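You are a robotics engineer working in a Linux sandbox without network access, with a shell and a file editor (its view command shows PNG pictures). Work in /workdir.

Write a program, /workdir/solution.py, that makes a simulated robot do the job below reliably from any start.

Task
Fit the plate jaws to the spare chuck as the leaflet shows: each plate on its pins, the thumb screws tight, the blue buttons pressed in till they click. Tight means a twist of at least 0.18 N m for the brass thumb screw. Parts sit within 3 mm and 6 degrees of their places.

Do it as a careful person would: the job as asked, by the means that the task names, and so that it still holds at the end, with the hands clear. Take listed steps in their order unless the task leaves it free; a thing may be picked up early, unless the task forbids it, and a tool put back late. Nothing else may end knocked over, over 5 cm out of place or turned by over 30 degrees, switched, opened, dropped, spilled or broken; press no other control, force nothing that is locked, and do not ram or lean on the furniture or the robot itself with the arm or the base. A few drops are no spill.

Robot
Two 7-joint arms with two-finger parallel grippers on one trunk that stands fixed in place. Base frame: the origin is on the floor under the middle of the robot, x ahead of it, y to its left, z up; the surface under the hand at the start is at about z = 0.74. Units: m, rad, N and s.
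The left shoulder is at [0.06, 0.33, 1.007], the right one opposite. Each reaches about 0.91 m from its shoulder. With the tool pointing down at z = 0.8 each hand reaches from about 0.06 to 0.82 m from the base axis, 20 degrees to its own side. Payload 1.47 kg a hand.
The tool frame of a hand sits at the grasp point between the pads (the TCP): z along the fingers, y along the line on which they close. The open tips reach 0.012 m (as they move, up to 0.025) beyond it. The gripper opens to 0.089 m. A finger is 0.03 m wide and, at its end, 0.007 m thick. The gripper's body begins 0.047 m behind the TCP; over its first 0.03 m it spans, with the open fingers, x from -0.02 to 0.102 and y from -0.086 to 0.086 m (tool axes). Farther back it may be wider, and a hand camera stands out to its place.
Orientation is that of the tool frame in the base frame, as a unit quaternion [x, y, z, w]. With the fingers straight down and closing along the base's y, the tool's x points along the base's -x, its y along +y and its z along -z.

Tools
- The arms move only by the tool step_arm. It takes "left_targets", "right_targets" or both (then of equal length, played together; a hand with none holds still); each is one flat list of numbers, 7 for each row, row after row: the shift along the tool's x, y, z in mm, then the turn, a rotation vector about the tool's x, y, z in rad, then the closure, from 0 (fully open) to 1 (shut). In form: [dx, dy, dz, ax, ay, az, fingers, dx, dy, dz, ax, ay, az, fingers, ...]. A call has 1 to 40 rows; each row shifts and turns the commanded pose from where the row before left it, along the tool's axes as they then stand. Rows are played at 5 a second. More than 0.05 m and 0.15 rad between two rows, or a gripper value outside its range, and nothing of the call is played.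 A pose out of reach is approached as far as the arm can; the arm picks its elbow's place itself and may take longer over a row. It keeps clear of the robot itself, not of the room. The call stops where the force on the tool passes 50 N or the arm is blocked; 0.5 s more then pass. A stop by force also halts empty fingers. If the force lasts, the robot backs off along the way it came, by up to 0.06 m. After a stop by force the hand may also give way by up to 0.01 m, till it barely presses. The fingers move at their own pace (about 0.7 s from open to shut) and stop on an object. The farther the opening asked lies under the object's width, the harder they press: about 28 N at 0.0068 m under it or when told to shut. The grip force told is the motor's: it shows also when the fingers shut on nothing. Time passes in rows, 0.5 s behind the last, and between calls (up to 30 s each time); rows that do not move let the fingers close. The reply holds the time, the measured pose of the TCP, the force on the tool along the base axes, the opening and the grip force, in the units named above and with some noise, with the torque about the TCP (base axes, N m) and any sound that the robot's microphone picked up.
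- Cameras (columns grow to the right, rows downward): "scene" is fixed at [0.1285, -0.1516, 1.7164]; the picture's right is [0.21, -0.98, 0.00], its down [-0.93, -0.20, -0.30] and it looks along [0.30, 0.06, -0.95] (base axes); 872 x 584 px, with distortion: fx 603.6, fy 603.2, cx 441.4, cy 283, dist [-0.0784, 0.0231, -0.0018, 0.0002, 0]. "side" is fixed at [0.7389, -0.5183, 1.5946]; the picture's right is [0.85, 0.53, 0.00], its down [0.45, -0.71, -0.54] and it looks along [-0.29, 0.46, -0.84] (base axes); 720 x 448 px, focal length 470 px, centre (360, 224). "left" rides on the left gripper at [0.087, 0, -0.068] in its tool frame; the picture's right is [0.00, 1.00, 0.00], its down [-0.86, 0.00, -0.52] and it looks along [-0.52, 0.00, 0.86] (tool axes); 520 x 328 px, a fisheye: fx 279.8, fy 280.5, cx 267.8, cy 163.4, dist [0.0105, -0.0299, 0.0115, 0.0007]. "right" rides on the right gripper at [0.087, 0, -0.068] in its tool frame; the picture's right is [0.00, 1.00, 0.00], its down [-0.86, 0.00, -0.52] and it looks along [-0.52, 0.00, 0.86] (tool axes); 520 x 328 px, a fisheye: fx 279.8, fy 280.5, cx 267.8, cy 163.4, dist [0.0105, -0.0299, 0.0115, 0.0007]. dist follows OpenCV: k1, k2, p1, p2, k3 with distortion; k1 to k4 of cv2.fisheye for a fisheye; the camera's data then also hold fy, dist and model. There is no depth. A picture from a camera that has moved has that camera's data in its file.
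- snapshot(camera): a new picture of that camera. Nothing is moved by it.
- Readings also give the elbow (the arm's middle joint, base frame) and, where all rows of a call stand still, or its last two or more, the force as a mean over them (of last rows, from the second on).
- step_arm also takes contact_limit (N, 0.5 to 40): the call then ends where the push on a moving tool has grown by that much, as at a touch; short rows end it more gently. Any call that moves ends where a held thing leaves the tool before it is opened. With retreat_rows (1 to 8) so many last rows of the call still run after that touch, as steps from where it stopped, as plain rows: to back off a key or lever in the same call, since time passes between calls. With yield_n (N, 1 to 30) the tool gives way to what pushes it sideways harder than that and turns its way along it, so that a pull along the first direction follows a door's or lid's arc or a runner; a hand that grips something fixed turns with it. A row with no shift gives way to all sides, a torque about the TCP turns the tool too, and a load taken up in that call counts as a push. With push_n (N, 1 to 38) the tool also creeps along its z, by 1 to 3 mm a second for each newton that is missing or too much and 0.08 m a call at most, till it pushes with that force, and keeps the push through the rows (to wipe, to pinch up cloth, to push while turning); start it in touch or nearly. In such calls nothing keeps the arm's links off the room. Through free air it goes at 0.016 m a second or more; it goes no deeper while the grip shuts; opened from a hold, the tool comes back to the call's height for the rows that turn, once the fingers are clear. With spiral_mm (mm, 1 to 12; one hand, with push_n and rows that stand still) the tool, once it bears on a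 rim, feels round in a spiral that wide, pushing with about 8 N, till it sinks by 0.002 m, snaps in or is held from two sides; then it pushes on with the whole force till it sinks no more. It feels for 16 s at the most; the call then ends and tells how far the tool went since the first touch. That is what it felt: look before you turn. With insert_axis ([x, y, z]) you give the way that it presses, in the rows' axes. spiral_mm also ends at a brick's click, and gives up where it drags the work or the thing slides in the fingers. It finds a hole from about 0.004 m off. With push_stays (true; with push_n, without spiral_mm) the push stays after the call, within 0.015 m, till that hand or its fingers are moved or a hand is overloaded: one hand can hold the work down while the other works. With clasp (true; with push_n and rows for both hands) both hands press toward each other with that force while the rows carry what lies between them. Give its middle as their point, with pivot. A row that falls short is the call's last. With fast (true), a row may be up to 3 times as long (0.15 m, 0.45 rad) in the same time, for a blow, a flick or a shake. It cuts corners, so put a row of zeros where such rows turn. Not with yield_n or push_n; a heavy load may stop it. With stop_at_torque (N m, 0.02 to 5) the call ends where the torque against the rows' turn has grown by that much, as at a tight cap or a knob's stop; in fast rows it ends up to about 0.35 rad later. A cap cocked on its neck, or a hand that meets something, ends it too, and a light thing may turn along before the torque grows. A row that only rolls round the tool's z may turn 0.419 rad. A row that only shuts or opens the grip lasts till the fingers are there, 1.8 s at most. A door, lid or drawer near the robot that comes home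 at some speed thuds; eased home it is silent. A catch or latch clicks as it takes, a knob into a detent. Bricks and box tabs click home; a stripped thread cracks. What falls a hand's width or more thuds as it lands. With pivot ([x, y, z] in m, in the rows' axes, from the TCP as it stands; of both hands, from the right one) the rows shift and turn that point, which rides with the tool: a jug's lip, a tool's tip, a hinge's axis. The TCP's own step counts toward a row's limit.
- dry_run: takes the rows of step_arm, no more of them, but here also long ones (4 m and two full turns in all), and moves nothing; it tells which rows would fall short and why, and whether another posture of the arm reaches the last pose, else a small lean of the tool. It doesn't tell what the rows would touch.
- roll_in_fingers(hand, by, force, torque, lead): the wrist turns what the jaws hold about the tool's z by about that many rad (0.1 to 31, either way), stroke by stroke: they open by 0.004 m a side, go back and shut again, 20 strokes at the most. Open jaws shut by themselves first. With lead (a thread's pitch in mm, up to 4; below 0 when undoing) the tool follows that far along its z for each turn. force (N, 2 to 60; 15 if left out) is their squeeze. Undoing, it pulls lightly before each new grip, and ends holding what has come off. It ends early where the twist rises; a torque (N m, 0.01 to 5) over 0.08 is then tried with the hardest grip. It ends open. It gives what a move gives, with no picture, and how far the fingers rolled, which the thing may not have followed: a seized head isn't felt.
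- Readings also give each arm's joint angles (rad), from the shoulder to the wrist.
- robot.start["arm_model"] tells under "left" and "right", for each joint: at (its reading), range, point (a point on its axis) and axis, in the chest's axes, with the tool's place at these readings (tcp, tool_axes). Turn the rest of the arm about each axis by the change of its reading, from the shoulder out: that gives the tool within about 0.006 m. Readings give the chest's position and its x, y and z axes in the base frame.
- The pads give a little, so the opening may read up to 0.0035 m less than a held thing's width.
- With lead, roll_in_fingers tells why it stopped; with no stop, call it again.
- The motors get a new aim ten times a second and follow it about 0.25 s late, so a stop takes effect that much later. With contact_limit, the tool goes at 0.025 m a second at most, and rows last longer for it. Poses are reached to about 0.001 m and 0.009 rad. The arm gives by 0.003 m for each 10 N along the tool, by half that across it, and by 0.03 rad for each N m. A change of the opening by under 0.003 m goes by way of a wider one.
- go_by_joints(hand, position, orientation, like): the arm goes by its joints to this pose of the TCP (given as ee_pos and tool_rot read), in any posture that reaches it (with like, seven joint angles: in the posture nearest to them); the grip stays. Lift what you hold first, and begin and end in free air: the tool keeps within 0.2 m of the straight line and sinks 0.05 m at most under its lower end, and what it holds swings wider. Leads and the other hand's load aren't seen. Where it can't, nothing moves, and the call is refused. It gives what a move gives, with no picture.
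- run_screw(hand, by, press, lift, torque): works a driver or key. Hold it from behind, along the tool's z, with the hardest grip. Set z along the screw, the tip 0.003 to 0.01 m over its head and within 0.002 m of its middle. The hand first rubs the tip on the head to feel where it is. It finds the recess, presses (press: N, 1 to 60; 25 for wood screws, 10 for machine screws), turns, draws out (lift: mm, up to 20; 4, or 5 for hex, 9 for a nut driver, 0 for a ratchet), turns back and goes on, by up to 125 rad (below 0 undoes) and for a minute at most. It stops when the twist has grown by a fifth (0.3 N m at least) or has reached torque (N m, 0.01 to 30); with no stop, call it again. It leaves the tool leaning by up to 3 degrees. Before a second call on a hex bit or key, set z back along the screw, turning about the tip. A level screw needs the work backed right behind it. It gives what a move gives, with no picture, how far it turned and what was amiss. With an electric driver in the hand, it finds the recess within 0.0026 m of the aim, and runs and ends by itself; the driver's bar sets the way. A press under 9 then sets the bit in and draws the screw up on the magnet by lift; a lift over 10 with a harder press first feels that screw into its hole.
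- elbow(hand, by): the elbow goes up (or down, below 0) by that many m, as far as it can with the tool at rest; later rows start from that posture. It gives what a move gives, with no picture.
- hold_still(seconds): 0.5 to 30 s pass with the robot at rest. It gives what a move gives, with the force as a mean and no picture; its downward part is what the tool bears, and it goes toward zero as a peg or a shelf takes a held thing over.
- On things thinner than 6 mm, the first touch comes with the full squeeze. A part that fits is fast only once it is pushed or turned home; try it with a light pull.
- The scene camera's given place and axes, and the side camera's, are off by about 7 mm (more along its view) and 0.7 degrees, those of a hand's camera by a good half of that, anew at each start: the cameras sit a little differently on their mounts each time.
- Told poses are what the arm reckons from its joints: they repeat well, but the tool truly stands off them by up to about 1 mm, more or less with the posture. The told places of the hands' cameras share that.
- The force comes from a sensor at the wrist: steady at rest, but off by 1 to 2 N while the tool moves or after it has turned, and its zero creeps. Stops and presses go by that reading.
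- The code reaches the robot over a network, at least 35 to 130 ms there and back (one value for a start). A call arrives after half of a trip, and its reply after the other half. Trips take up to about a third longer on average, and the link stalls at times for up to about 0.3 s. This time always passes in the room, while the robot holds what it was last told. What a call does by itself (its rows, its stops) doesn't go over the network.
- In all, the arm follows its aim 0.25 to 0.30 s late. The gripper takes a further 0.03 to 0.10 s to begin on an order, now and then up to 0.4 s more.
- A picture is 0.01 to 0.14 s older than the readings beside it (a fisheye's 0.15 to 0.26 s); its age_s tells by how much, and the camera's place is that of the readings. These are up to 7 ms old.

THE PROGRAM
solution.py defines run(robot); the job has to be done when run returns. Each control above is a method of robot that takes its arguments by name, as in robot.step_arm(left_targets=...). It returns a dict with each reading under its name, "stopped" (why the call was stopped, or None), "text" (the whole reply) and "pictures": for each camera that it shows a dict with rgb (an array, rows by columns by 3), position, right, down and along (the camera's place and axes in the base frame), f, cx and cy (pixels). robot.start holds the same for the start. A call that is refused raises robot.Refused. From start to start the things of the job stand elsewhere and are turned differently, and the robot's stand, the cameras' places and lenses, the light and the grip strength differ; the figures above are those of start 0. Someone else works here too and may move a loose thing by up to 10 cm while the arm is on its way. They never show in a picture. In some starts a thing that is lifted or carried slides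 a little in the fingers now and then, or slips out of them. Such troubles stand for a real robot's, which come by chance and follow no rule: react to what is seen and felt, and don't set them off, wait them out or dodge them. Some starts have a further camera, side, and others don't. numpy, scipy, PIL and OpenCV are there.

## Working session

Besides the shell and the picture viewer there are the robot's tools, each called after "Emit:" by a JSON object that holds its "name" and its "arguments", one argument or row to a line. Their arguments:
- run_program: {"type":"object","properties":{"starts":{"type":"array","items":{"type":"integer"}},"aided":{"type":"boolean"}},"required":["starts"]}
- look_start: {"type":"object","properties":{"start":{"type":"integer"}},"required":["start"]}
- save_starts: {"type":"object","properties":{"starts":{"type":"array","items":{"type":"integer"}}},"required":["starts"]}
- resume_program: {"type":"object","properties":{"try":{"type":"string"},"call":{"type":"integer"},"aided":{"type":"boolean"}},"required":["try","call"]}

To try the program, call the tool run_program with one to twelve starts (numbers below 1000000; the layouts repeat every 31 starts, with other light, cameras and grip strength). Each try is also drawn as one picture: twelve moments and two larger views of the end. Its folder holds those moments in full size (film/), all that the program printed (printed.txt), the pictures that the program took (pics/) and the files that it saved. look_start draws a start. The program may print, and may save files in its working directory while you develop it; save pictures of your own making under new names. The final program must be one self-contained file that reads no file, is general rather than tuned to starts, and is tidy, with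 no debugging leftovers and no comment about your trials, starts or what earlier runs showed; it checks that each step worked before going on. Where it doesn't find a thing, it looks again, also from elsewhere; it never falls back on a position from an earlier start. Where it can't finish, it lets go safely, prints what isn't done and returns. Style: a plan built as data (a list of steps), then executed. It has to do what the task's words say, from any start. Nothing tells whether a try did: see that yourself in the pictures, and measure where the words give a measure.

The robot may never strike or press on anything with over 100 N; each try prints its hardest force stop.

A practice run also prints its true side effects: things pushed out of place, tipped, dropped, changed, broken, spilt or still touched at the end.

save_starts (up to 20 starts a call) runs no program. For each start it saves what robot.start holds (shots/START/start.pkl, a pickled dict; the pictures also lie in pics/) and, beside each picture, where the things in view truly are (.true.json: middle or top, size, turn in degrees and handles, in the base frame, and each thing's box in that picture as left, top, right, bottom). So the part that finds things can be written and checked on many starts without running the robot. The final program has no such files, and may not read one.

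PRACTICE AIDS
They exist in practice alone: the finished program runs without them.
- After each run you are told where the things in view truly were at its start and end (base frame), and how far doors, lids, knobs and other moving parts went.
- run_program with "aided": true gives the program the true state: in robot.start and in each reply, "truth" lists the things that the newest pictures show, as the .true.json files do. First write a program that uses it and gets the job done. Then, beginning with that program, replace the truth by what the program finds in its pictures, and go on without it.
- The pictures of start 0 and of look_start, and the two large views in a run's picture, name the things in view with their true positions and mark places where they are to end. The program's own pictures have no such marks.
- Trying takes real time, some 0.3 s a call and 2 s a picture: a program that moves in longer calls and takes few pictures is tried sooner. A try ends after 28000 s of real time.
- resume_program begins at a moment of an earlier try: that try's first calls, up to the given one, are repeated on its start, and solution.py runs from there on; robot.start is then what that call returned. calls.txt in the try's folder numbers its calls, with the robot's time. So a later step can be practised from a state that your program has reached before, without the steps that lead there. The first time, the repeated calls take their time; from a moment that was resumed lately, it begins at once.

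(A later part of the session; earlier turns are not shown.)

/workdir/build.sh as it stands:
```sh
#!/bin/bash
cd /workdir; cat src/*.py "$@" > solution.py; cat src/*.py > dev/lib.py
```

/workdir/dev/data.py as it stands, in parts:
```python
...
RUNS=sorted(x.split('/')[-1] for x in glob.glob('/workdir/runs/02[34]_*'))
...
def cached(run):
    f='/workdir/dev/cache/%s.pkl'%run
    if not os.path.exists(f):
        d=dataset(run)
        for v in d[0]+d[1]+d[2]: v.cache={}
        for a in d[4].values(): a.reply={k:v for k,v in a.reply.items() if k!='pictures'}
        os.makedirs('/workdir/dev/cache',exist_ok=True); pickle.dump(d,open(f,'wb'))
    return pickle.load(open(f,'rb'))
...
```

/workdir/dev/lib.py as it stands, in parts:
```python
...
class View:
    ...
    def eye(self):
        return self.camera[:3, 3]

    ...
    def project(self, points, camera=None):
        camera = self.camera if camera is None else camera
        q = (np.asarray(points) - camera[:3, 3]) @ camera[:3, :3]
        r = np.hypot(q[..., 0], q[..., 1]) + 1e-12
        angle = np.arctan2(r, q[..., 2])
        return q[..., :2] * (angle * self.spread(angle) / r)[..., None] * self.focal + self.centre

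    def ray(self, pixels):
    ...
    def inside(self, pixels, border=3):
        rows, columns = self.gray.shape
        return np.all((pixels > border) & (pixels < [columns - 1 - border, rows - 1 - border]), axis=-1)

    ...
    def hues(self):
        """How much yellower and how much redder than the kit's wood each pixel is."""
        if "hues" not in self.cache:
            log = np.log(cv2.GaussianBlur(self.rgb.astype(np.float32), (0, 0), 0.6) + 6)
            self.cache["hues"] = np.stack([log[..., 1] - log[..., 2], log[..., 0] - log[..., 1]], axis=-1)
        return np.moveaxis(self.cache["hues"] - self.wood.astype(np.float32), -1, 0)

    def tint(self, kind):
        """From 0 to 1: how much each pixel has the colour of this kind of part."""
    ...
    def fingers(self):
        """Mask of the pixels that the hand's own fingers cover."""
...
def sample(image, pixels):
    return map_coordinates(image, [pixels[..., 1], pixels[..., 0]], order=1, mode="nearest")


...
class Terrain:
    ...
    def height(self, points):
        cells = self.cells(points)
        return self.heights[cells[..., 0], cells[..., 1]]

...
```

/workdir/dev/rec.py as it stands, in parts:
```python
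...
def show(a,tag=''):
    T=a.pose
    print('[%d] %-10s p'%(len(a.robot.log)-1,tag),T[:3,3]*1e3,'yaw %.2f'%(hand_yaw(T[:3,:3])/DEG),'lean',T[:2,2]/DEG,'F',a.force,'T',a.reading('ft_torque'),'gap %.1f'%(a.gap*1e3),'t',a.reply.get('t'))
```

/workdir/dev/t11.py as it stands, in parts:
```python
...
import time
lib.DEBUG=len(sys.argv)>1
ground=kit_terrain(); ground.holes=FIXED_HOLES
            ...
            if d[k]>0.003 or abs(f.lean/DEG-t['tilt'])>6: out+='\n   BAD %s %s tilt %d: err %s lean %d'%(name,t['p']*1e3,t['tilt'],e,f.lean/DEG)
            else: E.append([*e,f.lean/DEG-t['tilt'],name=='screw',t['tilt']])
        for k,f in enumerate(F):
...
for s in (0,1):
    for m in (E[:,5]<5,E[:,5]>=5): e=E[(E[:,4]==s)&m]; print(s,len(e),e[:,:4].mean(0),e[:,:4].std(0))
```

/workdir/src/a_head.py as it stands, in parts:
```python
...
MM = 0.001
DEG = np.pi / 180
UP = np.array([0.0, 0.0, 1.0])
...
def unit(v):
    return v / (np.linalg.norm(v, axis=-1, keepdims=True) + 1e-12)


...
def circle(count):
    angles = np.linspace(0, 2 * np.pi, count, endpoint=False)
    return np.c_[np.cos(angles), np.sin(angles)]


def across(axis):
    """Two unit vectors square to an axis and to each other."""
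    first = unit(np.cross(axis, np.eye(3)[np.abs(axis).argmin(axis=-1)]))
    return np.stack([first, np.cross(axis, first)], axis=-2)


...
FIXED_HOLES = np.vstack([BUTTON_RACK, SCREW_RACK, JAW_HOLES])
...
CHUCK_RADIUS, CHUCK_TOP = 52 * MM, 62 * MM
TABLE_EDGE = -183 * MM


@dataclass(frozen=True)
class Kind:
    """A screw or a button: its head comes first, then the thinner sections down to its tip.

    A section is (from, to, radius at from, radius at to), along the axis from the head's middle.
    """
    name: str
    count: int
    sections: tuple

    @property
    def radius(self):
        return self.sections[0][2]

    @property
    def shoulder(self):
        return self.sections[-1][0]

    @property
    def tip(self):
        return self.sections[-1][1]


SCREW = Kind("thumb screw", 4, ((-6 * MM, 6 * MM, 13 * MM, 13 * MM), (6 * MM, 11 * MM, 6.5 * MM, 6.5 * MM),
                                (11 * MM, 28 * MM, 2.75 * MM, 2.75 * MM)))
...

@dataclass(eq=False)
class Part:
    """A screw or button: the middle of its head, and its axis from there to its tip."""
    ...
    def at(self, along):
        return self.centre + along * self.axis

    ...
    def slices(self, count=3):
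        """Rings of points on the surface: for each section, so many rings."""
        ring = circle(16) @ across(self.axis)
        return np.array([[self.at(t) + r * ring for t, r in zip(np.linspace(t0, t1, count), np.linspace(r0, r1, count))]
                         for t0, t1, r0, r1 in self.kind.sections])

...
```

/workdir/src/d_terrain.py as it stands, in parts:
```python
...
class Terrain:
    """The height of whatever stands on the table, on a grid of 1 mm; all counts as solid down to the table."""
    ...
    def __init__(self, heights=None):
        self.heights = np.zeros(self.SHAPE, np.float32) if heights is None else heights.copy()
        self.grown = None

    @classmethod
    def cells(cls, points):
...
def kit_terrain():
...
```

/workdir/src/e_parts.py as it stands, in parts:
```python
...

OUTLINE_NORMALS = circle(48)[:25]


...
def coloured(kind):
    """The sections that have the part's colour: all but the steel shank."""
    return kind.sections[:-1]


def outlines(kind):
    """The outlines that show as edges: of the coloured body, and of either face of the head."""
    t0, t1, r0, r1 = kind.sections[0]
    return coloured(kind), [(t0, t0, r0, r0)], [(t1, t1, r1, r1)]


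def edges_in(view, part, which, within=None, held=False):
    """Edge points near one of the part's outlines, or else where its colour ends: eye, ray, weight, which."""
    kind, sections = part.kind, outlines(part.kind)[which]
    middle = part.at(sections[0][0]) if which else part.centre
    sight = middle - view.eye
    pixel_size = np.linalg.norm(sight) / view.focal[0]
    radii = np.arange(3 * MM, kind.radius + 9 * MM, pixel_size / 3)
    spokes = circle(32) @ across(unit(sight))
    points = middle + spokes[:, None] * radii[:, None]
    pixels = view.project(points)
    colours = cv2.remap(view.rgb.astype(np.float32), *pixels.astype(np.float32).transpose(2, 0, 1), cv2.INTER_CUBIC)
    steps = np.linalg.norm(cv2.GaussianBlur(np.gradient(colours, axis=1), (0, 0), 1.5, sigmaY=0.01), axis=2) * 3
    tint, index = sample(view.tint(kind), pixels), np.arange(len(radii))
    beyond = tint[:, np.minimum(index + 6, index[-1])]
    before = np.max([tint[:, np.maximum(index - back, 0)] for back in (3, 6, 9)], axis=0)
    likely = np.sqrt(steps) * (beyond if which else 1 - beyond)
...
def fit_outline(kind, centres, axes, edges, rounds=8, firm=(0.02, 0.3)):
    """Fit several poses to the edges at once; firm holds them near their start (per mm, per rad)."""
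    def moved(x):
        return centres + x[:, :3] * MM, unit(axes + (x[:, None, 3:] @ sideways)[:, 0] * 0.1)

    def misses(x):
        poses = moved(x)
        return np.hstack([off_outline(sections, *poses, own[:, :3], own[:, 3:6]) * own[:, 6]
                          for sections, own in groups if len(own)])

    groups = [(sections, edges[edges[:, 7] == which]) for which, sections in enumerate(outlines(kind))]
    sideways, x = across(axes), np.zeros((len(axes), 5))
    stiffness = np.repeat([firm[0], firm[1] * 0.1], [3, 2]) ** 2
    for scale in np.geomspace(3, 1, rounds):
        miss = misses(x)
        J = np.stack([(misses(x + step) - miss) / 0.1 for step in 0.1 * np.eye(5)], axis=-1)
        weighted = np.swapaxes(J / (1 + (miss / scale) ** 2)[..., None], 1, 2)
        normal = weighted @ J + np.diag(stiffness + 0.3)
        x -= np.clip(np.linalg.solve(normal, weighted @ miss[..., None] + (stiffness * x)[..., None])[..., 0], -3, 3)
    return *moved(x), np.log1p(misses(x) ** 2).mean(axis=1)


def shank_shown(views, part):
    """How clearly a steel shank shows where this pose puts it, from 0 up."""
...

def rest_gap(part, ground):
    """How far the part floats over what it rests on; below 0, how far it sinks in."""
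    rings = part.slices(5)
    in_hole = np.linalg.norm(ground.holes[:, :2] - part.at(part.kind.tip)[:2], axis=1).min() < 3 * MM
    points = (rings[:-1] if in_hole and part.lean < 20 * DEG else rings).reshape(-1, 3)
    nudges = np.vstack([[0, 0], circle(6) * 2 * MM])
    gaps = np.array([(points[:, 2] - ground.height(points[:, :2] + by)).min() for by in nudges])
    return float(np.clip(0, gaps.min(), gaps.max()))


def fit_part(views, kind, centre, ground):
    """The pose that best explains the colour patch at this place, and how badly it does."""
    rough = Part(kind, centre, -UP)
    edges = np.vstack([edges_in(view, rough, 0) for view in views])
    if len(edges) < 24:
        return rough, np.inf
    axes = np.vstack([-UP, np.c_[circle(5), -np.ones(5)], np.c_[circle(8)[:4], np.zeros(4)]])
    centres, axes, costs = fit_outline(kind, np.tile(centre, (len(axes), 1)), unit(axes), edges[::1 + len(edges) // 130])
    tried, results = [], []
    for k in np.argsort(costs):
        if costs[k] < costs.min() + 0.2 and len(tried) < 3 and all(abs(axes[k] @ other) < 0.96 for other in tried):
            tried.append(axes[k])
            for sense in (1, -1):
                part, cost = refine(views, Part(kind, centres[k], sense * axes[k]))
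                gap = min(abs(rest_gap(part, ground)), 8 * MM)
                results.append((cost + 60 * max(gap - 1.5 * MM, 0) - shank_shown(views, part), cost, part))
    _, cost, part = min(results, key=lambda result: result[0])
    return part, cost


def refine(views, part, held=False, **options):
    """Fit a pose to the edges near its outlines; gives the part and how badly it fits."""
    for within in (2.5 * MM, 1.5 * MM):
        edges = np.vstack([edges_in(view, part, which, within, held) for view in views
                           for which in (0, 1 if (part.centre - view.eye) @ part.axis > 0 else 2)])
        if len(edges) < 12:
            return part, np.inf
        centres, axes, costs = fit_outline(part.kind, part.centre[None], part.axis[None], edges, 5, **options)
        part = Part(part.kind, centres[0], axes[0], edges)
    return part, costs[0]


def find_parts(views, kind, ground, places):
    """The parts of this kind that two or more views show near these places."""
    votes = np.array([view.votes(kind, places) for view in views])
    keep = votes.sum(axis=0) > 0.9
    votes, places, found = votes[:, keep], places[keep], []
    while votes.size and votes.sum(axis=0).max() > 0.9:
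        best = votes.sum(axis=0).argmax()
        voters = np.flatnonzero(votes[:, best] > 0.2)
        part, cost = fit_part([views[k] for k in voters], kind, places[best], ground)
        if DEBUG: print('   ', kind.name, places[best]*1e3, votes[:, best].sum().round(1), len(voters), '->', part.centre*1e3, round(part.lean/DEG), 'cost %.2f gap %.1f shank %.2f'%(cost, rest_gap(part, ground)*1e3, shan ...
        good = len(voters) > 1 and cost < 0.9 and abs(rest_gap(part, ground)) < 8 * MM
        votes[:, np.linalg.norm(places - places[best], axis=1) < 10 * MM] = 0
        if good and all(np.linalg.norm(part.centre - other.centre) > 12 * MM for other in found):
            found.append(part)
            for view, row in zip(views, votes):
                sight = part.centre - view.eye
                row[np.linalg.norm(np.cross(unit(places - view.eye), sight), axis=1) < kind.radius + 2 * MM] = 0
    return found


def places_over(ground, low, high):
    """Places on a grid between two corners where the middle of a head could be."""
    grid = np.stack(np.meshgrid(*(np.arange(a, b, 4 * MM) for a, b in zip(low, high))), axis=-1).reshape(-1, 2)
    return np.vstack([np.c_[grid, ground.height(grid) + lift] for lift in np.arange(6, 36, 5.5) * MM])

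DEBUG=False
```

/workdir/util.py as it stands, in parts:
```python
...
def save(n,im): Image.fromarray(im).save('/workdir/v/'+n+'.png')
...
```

```bash
cd /workdir && python3 - <<'EOF'
p='src/a_head.py'; s=open(p).read()
s=s.replace('''    A section is (from, to, radius at from, radius at to), along the axis from the head's middle.
    """''','''    A section is (from, to, radius at from, radius at to), along the axis from the head's middle.
    Its knurls and rounded corners make the head look smaller than it is; looks is that section.
    """''').replace('''    sections: tuple

''','''    sections: tuple
    looks: tuple

''')
a=s.index('SCREW = Kind'); b=s.index('@dataclass(eq=False)')
s=s[:a]+'''def in_mm(*lengths):
    return tuple(length * MM for length in lengths)


SCREW = Kind("thumb screw", 4, (in_mm(-6, 6, 13, 13), in_mm(6, 11, 6.5, 6.5), in_mm(11, 28, 2.75, 2.75)),
             in_mm(-5.8, 5.8, 12.5, 12.5))
BUTTON = Kind("button", 8, (in_mm(-9, 9, 10, 8.75), in_mm(9, 17, 2.7, 2.7)), in_mm(-8.7, 8.6, 10, 8.65))


'''+s[b:]
open(p,'w').write(s)
p='src/e_parts.py'; s=open(p).read()
s=s.replace("    return kind.sections[:-1]","    return kind.looks, *kind.sections[1:-1]").replace("t0, t1, r0, r1 = kind.sections[0]","t0, t1, r0, r1 = kind.looks")
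s=s.replace("return *moved(x), np.log1p(misses(x) ** 2).mean(axis=1)","return *moved(x), 1 / (1 + misses(x) ** 2)")
a=s.index('def fit_part'); b=s.index('def places_over')
s=s[:a]+'''def refine(views, part, held=False, **options):
    """Fit a pose to the edges near its outlines; gives the part and the share of its outline that edges bear out."""
    for within in (2.5 * MM, 1.5 * MM):
        edges = np.vstack([edges_in(view, part, which, within, held) for view in views
                           for which in (0, 1 if (part.centre - view.eye) @ part.axis > 0 else 2)])
        if len(edges) < 12:
            return part, 0.0
        edges = edges[np.argsort(edges[:, 7], kind="stable")]
        centres, axes, agreement = fit_outline(part.kind, part.centre[None], part.axis[None], edges, 5, **options)
        part = Part(part.kind, centres[0], axes[0], edges)
    return part, agreement[0] @ np.where(edges[:, 7] == 0, 1, 0.4) / (SPOKES * len(views))


def fit_part(views, kind, centre, ground):
    """The pose that best explains the colour patch at this place, and how well it does."""
    rough = Part(kind, centre, -UP)
    edges = np.vstack([edges_in(view, rough, 0) for view in views])
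    if len(edges) < 24:
        return rough, 0.0
    axes = unit(np.vstack([-UP, np.c_[circle(5), -np.ones(5)], np.c_[circle(8)[:4], np.zeros(4)]]))
    centres, axes, agreement = fit_outline(kind, np.tile(centre, (len(axes), 1)), axes, edges[::1 + len(edges) // 130])
    order, starts = np.argsort(-agreement.mean(axis=1)), []
    for k in order:
        if (agreement[k].mean() > agreement[order[0]].mean() - 0.12 and len(starts) < 2
                and all(abs(axes[k] @ other.axis) < 0.96 for other in starts)):
            starts.append(Part(kind, centres[k], axes[k]))
    fits = [(*refine(views, Part(kind, start.centre, sense * start.axis)), 0) for start in starts for sense in (1, -1)]
    fits += [(*refine(views, Part(kind, starts[0].centre, axis), firm=(0.02, 1000)), 0.04) for axis in (UP, -UP)]

    def merit(fit):
        part, share, bonus = fit
        if DEBUG>1: print('         ',part.centre*1e3,round(part.lean/DEG),'share %.2f gap %.1f shank %.2f'%(share,rest_gap(part,ground)*1e3,shank_shown(views,part)))
        floating = np.clip(abs(rest_gap(part, ground)) - 1.5 * MM, 0, 6 * MM)
        return share + bonus + 0.5 * shank_shown(views, part) - 40 * floating

    return max(fits, key=merit)[:2]


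def showing(views, part, ground):
    """The views that have a free sight of the part's head."""
    def free(view):
        pixel = view.project(part.centre)
        sight = part.centre + np.linspace(15 * MM, 120 * MM, 22)[:, None] * unit(view.eye - part.centre)
        return (view.inside(pixel, 8) and sample(view.fingers(), pixel[None])[0] == 0
                and np.all(sight[:, 2] > ground.height(sight)))

    return [view for view in views if free(view)]


def find_parts(views, kind, ground, places):
    """The parts of this kind that two or more views show near these places."""
    votes = np.array([view.votes(kind, places) for view in views])
    keep = votes.sum(axis=0) > 0.9
    votes, places, found = votes[:, keep], places[keep], []
    while votes.size and votes.sum(axis=0).max() > 0.9:
        best = votes.sum(axis=0).argmax()
        rough = Part(kind, places[best], -UP)
        voters = [view for view, vote in zip(views, votes[:, best]) if vote > 0.25]
        dazzled = [view for view in showing(views, rough, ground)
                   if view not in voters and sample(view.gray, view.project(rough.centre[None]))[0] > 205]
        part, share = fit_part(voters + dazzled, kind, rough.centre, ground) if len(voters) > 1 else (rough, 0)
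        if DEBUG: print('   ', kind.name, places[best]*1e3, votes[:, best].sum().round(1), len(voters), len(dazzled), '->', part.centre*1e3, round(part.lean/DEG), 'share %.2f gap %.1f'%(share, rest_gap(part, ground)*1e3))
        good = share > 0.5 and abs(rest_gap(part, ground)) < 8 * MM
        votes[:, np.linalg.norm(places - rough.centre, axis=1) < 12 * MM] = 0
        if good and all(np.linalg.norm(part.centre - other.centre) > 12 * MM for other in found):
            part.share=share; part.votes=votes[:, best].sum()
            found.append(part)
            for view, row in zip(views, votes):
                sight = part.centre - view.eye
                row[np.linalg.norm(np.cross(unit(places - view.eye), sight), axis=1) < kind.radius + 4 * MM] = 0
    return found


'''+s[b:]
s=s.replace("circle(32) @ across(unit(sight))","circle(SPOKES) @ across(unit(sight))").replace("OUTLINE_NORMALS = circle(48)[:25]","OUTLINE_NORMALS = circle(48)[:25]\nSPOKES = 32")
open(p,'w').write(s)
EOF
./build.sh; cd dev; sed -i "s/lib.DEBUG=len(sys.argv)>1/lib.DEBUG=int(os.environ.get('D',0))/; s/out+='\\\\n   EXTRA %s %s lean %d'%(name,f.centre\*1e3,f.lean\/DEG)/out+='\\\\n   EXTRA %s %s lean %d share %.2f'%(name,f.centre*1e3,f.lean\/DEG,f.share)/; s/name=='screw',t\['tilt'\]\])/name=='screw',t['tilt'],f.share])/; s/e\[:,:4\].std(0))/e[:,:4].std(0),np.sort(e[:,6])[:5],np.median(e[:,6]))/" t11.py; python3 t11.py
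```

```text
023_start0 0.74 0.74 4.5s 
023_start2 0.74 0.74 3.3s 
023_start35 0.74 0.74 4.4s 
023_start6 0.7401 0.74 4.5s 
024_start103 0.7401 0.74 4.2s 
024_start143 0.7401 0.74 4.8s 
024_start175 0.7399 0.74 4.5s 
024_start207 0.7401 0.74 4.9s 
024_start242 0.74 0.74 4.4s 
024_start275 0.74 0.74 4.2s 
024_start293 0.7401 0.74 4.0s 
024_start324 0.74 0.74 4.1s 
024_start363 0.74 0.74 3.6s 
024_start38 0.7401 0.74 4.1s 
024_start402 0.74 0.7399 4.1s 
024_start71 0.7399 0.7399 4.1s 
   BAD screw [  27.7 -158.    29. ] tilt 34: err [-11.96   0.35  18.19] lean 143
0 106 [ 0.62 -0.27 -0.32  0.02] [0.22 0.4  0.34 0.43] [0.51 0.51 0.54 0.55 0.55] 0.7828924026012838
0 22 [ 0.64 -0.26 -0.39 -1.84] [0.47 0.51 0.73 1.72] [0.51 0.62 0.64 0.66 0.67] 0.7377319086541699
1 46 [ 0.67 -0.17 -0.38 -0.18] [0.21 0.46 0.34 0.74] [0.53 0.56 0.58 0.6  0.61] 0.7438417950650418
1 17 [ 0.93 -0.44 -0.03  0.13] [0.5  0.38 0.63 1.25] [0.62 0.62 0.64 0.65 0.67] 0.7147832765521626
```

```bash
cd /workdir/dev; D=2 python3 t11.py 71 2>/dev/null | head -32; D=1 python3 t11.py 2>/dev/null | grep -- '->' | sed 's/\[ */[/g; s/  */ /g' | awk '{for(i=1;i<=NF;i++) if($i=="share") s=$(i+1); if (s>0.33 && s<0.57) print}' | head -60
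```

```text
          [  22.2  -157.77   38.48] 36 share 0.70 gap -16.5 shank 0.07
          [  22.25 -157.75   38.32] 144 share 0.68 gap 1.2 shank -0.18
          [  22.27 -157.8    38.29] 180 share 0.45 gap 7.7 shank -0.24
          [  22.27 -157.8    38.29] 0 share 0.45 gap -14.3 shank 0.00
    thumb screw [  24.  -156.    36.1] 7.6 8 0 -> [  22.25 -157.75   38.32] 144 share 0.68 gap 1.2
          [-119.82 -177.23   37.78] 26 share 0.62 gap -0.7 shank 0.00
          [-119.81 -177.23   37.78] 154 share 0.62 gap 2.1 shank -0.29
          [-119.32 -176.72   39.26] 48 share 0.57 gap -6.1 shank 0.01
          [-119.53 -177.07   38.61] 133 share 0.61 gap 0.4 shank 0.00
          [-119.24 -177.25   38.6 ] 180 share 0.53 gap 8.0 shank -0.12
          [-119.26 -177.27   38.57] 0 share 0.54 gap -14.0 shank -0.01
    thumb screw [-120.  -176.    36.1] 5.7 6 0 -> [-119.82 -177.23   37.78] 26 share 0.62 gap -0.7
          [ 205.56 -241.85   28.02] 1 share 0.78 gap -0.0 shank 0.02
          [ 205.6  -241.88   27.94] 179 share 0.76 gap 21.7 shank -0.10
          [ 205.53 -241.9    28.11] 56 share 0.65 gap 10.1 shank -0.07
          [ 205.5  -241.88   28.2 ] 125 share 0.65 gap 14.1 shank -0.14
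          [ 205.65 -241.91   27.77] 180 share 0.77 gap 21.8 shank -0.09
          [ 205.58 -241.85   27.99] 0 share 0.79 gap -0.0 shank 0.01
    thumb screw [ 208.  -244.    22.5] 4.7 5 0 -> [ 205.58 -241.85   27.99] 0 share 0.79 gap -0.0
          [143.56  -5.03  39.66] 2 share 0.75 gap -0.4 shank 0.09
          [143.54  -5.04  39.68] 178 share 0.75 gap 21.3 shank -0.22
          [143.44  -5.18  40.09] 47 share 0.66 gap 7.0 shank -0.04
          [143.45  -5.15  40.06] 132 share 0.65 gap 14.5 shank -0.11
          [143.57  -4.94  39.55] 180 share 0.76 gap 21.5 shank -0.22
          [143.57  -4.94  39.55] 0 share 0.76 gap -0.4 shank 0.10
    thumb screw [144.  -4.  40.] 3.9 4 0 -> [143.57  -4.94  39.55] 0 share 0.76 gap -0.4
          [127.79 -89.8   21.79] 82 share 0.76 gap -0.1 shank 0.22
          [127.29 -89.87  20.63] 97 share 0.59 gap -2.3 shank -0.05
          [127.53 -89.72  22.03] 180 share 0.48 gap 1.0 shank -0.21
          [127.12 -90.18  20.95] 0 share 0.38 gap -8.1 shank 0.00
    button [128. -88.  18.] 7.4 8 0 -> [127.79 -89.8   21.79] 82 share 0.76 gap -0.1
          [ -99.68 -239.34   33.46] 1 share 0.80 gap -0.3 shank 0.00
 button [68. -336. 6.] 1.5 4 0 -> [65.94 -334.2 13.77] 32 share 0.38 gap -2.0
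 button [60. -324. 28.] 1.0 2 0 -> [65.48 -332.9 16.01] 29 share 0.41 gap -0.1
 button [-112. -336. 6.] 0.9 2 0 -> [-110.01 -330.28 12.63] 56 share 0.34 gap 0.3
 button [64. -332. 11.5] 1.6 5 0 -> [65.26 -332.6 13.98] 27 share 0.39 gap -2.4
 button [64. -324. 22.5] 1.3 3 0 -> [65.24 -332.06 12.25] 45 share 0.34 gap -1.6
 button [-116. -340. 33.5] 0.9 2 0 -> [-121.99 -344.32 31.65] 42 share 0.35 gap 17.2
 button [-132. -372. 6.] 0.9 3 0 -> [-120.07 -347.67 31.28] 65 share 0.34 gap 19.7
 button [-68. -400. 28.] 0.9 2 0 -> [-65.78 -396.39 32. ] 57 share 0.36 gap 19.8
 button [152. -172. 34.5] 5.7 6 0 -> [150.57 -171.83 29.18] 0 share 0.51 gap -4.7
 button [-132. 40. 23.5] 3.5 5 0 -> [-131.95 36.87 28.65] 0 share 0.54 gap -0.3
 button [64. -328. 17.] 1.5 4 0 -> [65.66 -332.29 11.97] 46 share 0.36 gap -1.7
 button [68. -336. 6.] 1.5 2 0 -> [67.05 -334. 11.64] 46 share 0.34 gap -2.1
 button [-124. -352. 22.5] 1.2 3 0 -> [-120.28 -343.98 33.11] 104 share 0.35 gap 21.2
 button [-112. -332. 11.5] 1.0 2 0 -> [-110.62 -333. 9.91] 67 share 0.38 gap -1.6
 button [68. -332. 11.5] 1.5 5 0 -> [65.48 -332.88 11.42] 47 share 0.34 gap -2.2
 button [-124. -348. 28.] 1.3 4 0 -> [-119.35 -343.75 33.71] 63 share 0.36 gap 21.8
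 button [64. -324. 22.5] 1.2 3 0 -> [65.48 -331.8 12.94] 44 share 0.41 gap -1.1
 button [-112. -336. 6.] 1.0 2 0 -> [-113.12 -335.39 10.38] 90 share 0.41 gap 0.5
 button [148. -156. 40.] 5.3 6 0 -> [151.5 -159.05 28.82] 0 share 0.49 gap -9.6
 button [156. -160. 23.5] 4.9 6 0 -> [152.55 -159.05 32.61] 86 share 0.47 gap -2.1
 button [140. -156. 50.9] 2.4 4 0 -> [151.41 -158.98 29.41] 0 share 0.51 gap -4.6
 button [68. -332. 11.5] 1.5 5 0 -> [66.6 -333.83 12.1 ] 45 share 0.34 gap -1.8
 button [64. -328. 22.5] 1.3 3 0 -> [65.69 -332.72 16. ] 27 share 0.37 gap -0.4
 button [-128. -360. 17.] 1.0 3 0 -> [-118.33 -345.3 32.8 ] 68 share 0.34 gap 21.3
 button [288. -76. 11.5] 1.0 2 0 -> [293.06 -75.27 12.64] 114 share 0.35 gap -0.2
 button [152. -148. 34.5] 5.9 6 0 -> [151.69 -147.17 28.96] 0 share 0.55 gap -4.9
 button [64. -328. 17.] 1.5 4 0 -> [66.04 -332.91 11.44] 47 share 0.34 gap -2.1
 button [-120. -344. 33.5] 1.4 4 0 -> [-122.15 -345.63 30.9 ] 70 share 0.37 gap 19.6
 button [-128. -352. 22.5] 1.2 2 0 -> [-122.91 -346.99 29.85] 72 share 0.37 gap 18.7
 button [-112. -336. 6.] 1.1 2 0 -> [-114.28 -336.31 8.95] 72 share 0.37 gap -2.1
 button [64. -328. 17.] 1.5 5 0 -> [65.52 -332.83 11.66] 49 share 0.34 gap -1.5
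 button [-120. -344. 33.5] 1.5 4 0 -> [-122.56 -346.36 30.47] 70 share 0.38 gap 19.2
 button [-128. -352. 22.5] 1.2 3 0 -> [-123.14 -347.48 29.59] 70 share 0.41 gap 18.3
 button [-112. -332. 11.5] 1.0 2 0 -> [-111.15 -331.53 11.7 ] 117 share 0.43 gap -1.2
 button [-124. -348. 28.] 1.5 4 0 -> [-119.52 -344.1 32.66] 49 share 0.37 gap 19.4
 button [-128. -360. 17.] 1.0 3 0 -> [-119.89 -343.51 33.9 ] 106 share 0.40 gap 21.8
 button [-144. -244. 17.] 3.9 6 0 -> [-138.75 -242.29 28.31] 0 share 0.55 gap -0.7
 button [64. -328. 17.] 1.5 4 0 -> [64.84 -332.68 13.59] 37 share 0.37 gap -1.5
 button [68. -336. 6.] 1.5 4 0 -> [64.99 -332.99 14.07] 35 share 0.34 gap -1.4
 button [60. -324. 28.] 1.1 3 0 -> [64.08 -331.2 17.77] 19 share 0.35 gap 0.9
 button [-128. -360. 17.] 1.0 2 0 -> [-120.96 -347.31 30.25] 114 share 0.50 gap 17.5
 button [64. -332. 11.5] 1.5 5 0 -> [65.2 -332.41 11.7 ] 48 share 0.34 gap -1.7
 button [64. -324. 22.5] 1.2 2 0 -> [63.11 -328.1 20.22] 0 share 0.34 gap 3.2
 thumb screw [24. -288. 28.] 5.5 6 0 -> [24.55 -287.04 28.05] 0 share 0.56 gap 0.0
 thumb screw [144. -48. 40.] 3.7 4 1 -> [147.36 -47.86 39.85] 0 share 0.53 gap -0.2
 button [-172. -120. 6.] 6.4 7 0 -> [-167.8 -119.56 8.61] 85 share 0.51 gap -0.9
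 button [64. -332. 11.5] 1.5 4 0 -> [65.37 -332.96 13.17] 29 share 0.38 gap -3.0
 button [-124. -348. 28.] 1.5 4 0 -> [-122.68 -346.97 29.47] 69 share 0.36 gap 18.1
 button [-116. -340. 33.5] 1.0 2 0 -> [-122.06 -348.65 24.49] 37 share 0.40 gap 9.3
 button [-112. -336. 6.] 1.0 2 0 -> [-110.73 -331.38 11.6 ] 59 share 0.36 gap -0.6
 button [-120. -344. 33.5] 1.0 3 0 -> [-119.58 -343.73 32.79] 49 share 0.45 gap 19.7
 button [-124. -348. 28.] 1.5 4 0 -> [-119.56 -344.25 32.42] 58 share 0.34 gap 20.2
 button [64. -324. 22.5] 1.2 2 0 -> [65.21 -334.92 9.3 ] 113 share 0.44 gap -3.5
 button [-112. -336. 6.] 1.2 3 0 -> [-113.98 -336.45 9.51] 84 share 0.39 gap -0.1
 button [-128. -360. 17.] 1.0 2 0 -> [-119.57 -343.99 33.35] 113 share 0.51 gap 20.6
 button [60. -320. 33.5] 0.9 2 0 -> [64.57 -330.56 18.36] 14 share 0.38 gap 1.2
 button [-68. -396. 28.] 0.9 2 0 -> [-67.55 -393.44 33.19] 34 share 0.36 gap 17.6
 button [64. -332. 11.5] 1.5 5 0 -> [64.1 -330.79 13.81] 44 share 0.34 gap -0.3
 button [-124. -348. 28.] 1.4 4 0 -> [-122.42 -346.78 29.94] 69 share 0.36 gap 18.5
 button [64. -324. 22.5] 1.2 3 0 -> [65.37 -332.75 14.62] 25 share 0.39 gap -1.9
```

```bash
cd /workdir && python3 - <<'EOF'
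p='src/e_parts.py'; s=open(p).read()
a=s.index('def rest_gap'); b=s.index('def refine')
s=s[:a]+'''def rest_gap(part, ground):
    """How far the part floats over what it rests on; below 0, how far it sinks in."""
    rings = part.slices(5)
    in_hole = np.linalg.norm(ground.holes[:, :2] - part.at(part.kind.tip)[:2], axis=1).min() < 4 * MM
    points = (rings[:-1] if in_hole and part.lean < 25 * DEG else rings).reshape(-1, 3)
    gaps = points[:, 2:] - ground.height(points[:, None, :2] + circle(8) * 3 * MM)
    return float(np.clip(0, gaps.min(), gaps.max(axis=1).min()))


'''+s[b:]
s=s.replace("good = share > 0.5 and abs","good = share + 0.25 * np.sort(votes[:, best])[-3:].mean() > 0.62 and abs")
open(p,'w').write(s)
p='src/d_terrain.py'; s=open(p).read()
s=s.replace("        self.grown = None\n\n    @classmethod","        self.holes = FIXED_HOLES\n        self.grown = None\n\n    @classmethod")
s+='''def add_cloths(terrain, views):
    """Add whatever large coloured things lie round the board, as far up as all views agree on them."""
    step, masks = 3, []
    xs, ys = (corner + np.arange(0, size, step) * MM for corner, size in zip(Terrain.CORNER, Terrain.SHAPE))
    grid = np.stack(np.meshgrid(xs, ys, indexing="ij"), axis=-1)
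    beside = (terrain.height(grid) == 0) & (grid[..., 0] > TABLE_EDGE) & (np.abs(grid[..., 1]) > 0.27)
    for view in views:
        yellow, red = view.hues()
        masks.append(((np.abs(red + 0.12) > 0.3) | (yellow < -0.6)).astype(np.float32))
    heights = np.zeros(beside.shape, np.float32)
    for z in np.arange(4, 34, 4) * MM:
        points, seen, plain = np.c_[grid[beside], np.full(beside.sum(), z)], 0, 0
        for view, mask in zip(views, masks):
            pixels = view.project(points)
            shown = view.inside(pixels) & (sample(view.fingers(), pixels) == 0) & (points - view.eye).dot(UP).__lt__(0)
            shown &= np.linalg.norm(points[:, :2] - view.eye[:2], axis=1) < view.eye[2]
            seen, plain = seen + shown, plain + shown * (1 - sample(mask, pixels))
        solid = np.zeros(beside.shape, np.uint8)
        solid[beside] = (seen > 0) & (plain < 0.5 + 0.1 * seen)
        solid = cv2.morphologyEx(solid, cv2.MORPH_OPEN, cv2.getStructuringElement(cv2.MORPH_ELLIPSE, (9, 9)))
        solid = cv2.morphologyEx(solid, cv2.MORPH_CLOSE, np.ones((25, 25), np.uint8))
        heights[solid > 0] = z + 3 * MM
    cells = np.indices(Terrain.SHAPE) + step // 2
    np.maximum(terrain.heights, heights[tuple(np.minimum(cells // step, np.reshape(heights.shape, (2, 1, 1)) - 1))], out=terrain.heights)


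def find_leaflet(views):
    """The leaflet's foot line as x at y = 0 and slope, and the y of its coloured drawings; None if it does not show."""
    eyes, rays, labels = [], [], []
    for index, view in enumerate(views):
        for label, kind in enumerate((SCREW, BUTTON)):
            _, _, stats, centres = cv2.connectedComponentsWithStats((view.tint(kind) > 0.35).astype(np.uint8))
            own = view.ray(centres[1:][(stats[1:, 4] >= 6) & (stats[1:, 4] < 250)])
            eyes += [view.eye] * len(own)
            rays += list(own)
            labels += [(index, label)] * len(own)
    eyes, rays, labels = np.array(eyes), np.array(rays), np.array(labels)

    def meetings(foot, slope, within):
        normal = np.array([1, -slope, -LEAFLET_LEAN])
        points = eyes + rays * ((foot - eyes @ normal) / np.maximum(rays @ normal, 0.05))[:, None]
        kept = np.flatnonzero((points[:, 2] > 15 * MM) & (points[:, 2] < LEAFLET_HEIGHT) & (rays @ normal > 0.05))
        pairs = kept[cKDTree(np.c_[points[kept], labels[kept, 1]]).query_pairs(within, output_type="ndarray")]
        pairs = pairs[labels[pairs[:, 0], 0] != labels[pairs[:, 1], 0]]
        return points, pairs

    def score(plane):
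        points, pairs = meetings(*plane, 4 * MM)
        return np.sum(1 - np.linalg.norm(points[pairs[:, 0]] - points[pairs[:, 1]], axis=1) / (4 * MM))

    best = max(product(np.arange(0.17, 0.36, 0.005), np.arange(-0.3, 0.31, 0.03)), key=score)
    best = max(product(best[0] + np.arange(-4, 5) * MM, best[1] + np.arange(-3, 4) * 0.01), key=score)
    points, pairs = meetings(*best, 2.5 * MM)
    return best, score(best), points[np.unique(pairs)]


'''
open(p,'w').write(s)
p='src/a_head.py'; s=open(p).read()
s=s.replace("TABLE_EDGE = -183 * MM\n","TABLE_EDGE = -183 * MM\nLEAFLET_HEIGHT, LEAFLET_WIDTH, LEAFLET_LEAN = 265 * MM, 425 * MM, 0.58\n")
open(p,'w').write(s)
EOF
./build.sh; cd dev; cat > t14.py <<'EOF'
from data import *
import time
ims=[];ims2=[]
for run in RUNS:
    right,close,left,T,arms=cached(run); VV=right+left
    t=time.time(); g=kit_terrain(); add_cloths(g,VV); t1=time.time()
    pl,sc,P=find_leaflet(VV)
    print(run,np.array(pl)*1e3,'%.0f'%sc,len(P),np.sort(P[:,1])[[0,2,5,-6,-3,-1]]*1e3,'%.1f %.1f'%(t1-t,time.time()-t1))
    ims.append(cv2.applyColorMap(np.clip(g.heights[::-1,::-1]*1e3*6,0,255).astype(np.uint8),cv2.COLORMAP_TURBO)[150:750:2,::2,::-1])
    Z,Y=np.meshgrid(np.arange(0.28,-0.02,-0.0015),np.arange(0.36,-0.39,-0.0015),indexing='ij'); Q=np.stack([pl[0]+pl[1]*Y+0.58*Z,Y,Z],-1)
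    acc=0;n=1e-3
    for v in VV:
        uv=v.project(Q); ok=v.inside(uv)&(sample(v.fingers(),uv)==0); uv=uv.astype(np.float32)
        acc=acc+cv2.remap(v.rgb,uv[...,0],uv[...,1],1)*ok[...,None].astype(float); n=n+ok
    im=(acc/n[...,None]).astype(np.uint8)
    for p in P: cv2.circle(im,(int((0.36-p[1])/0.0015),int((0.28-p[2])/0.0015)),1,(255,0,0),-1)
    for y in range(-300,301,100): cv2.line(im,(int((0.36-y/1e3)/0.0015),180),(int((0.36-y/1e3)/0.0015),200),(255,255,0))
    ims2.append(im)
save('a',grid(ims[:9],3)); save('b',grid(ims2,4))
EOF
python3 t14.py
```

```text
023_start0 [220. -90.] 432 201 [-216.92 -216.48 -216.26  115.3   116.06  116.94] 1.3 0.1
023_start2 [ 209. -120.] 421 202 [-247.67 -247.51 -245.59   84.74   85.44   85.75] 1.2 0.1
023_start35 [210. -20.] 450 198 [-178.52 -178.31 -178.25  141.23  154.25  154.74] 1.3 0.1
023_start6 [238. -10.] 355 176 [-121.25 -120.77 -120.73  196.77  209.94  210.26] 1.2 0.1
024_start103 [214. -80.] 379 188 [-122.7  -121.87 -121.53  198.39  211.79  213.59] 1.1 0.1
024_start143 [195.  -0.] 533 230 [-201.81 -189.11 -157.69  161.67  174.48  175.5 ] 1.4 0.1
024_start175 [222. -40.] 439 195 [-163.53 -163.21 -163.14  155.77  169.24  169.82] 1.3 0.1
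024_start207 [210.  20.] 440 192 [-110.07 -109.9  -109.63  194.43  209.54  222.38] 1.4 0.1
024_start242 [222. -90.] 351 181 [-246.64 -246.26 -245.38   72.36   86.37   86.87] 1.4 0.2
024_start275 [210. -30.] 427 193 [-140.9  -140.65 -140.46  163.67  178.7   192.19] 1.5 0.2
024_start293 [223.  30.] 356 171 [-204.39 -204.22 -203.83  115.78  127.67  128.44] 1.3 0.1
024_start324 [223.  30.] 297 166 [-204.54 -204.21 -203.63  116.06  127.97  128.35] 1.2 0.1
024_start363 [228. -10.] 433 199 [-162.85 -162.53 -162.39  157.51  169.66  170.72] 1.2 0.1
024_start38 [200. -30.] 414 186 [-94.66 -94.48 -94.38 210.28 224.8  238.7 ] 1.2 0.1
024_start402 [211. 130.] 406 177 [-128.21 -127.89 -127.54  168.48  173.71  190.05] 1.3 0.1
024_start71 [200.  10.] 526 209 [-142.63 -142.43 -142.26  176.35  189.29  190.27] 1.2 0.1
```

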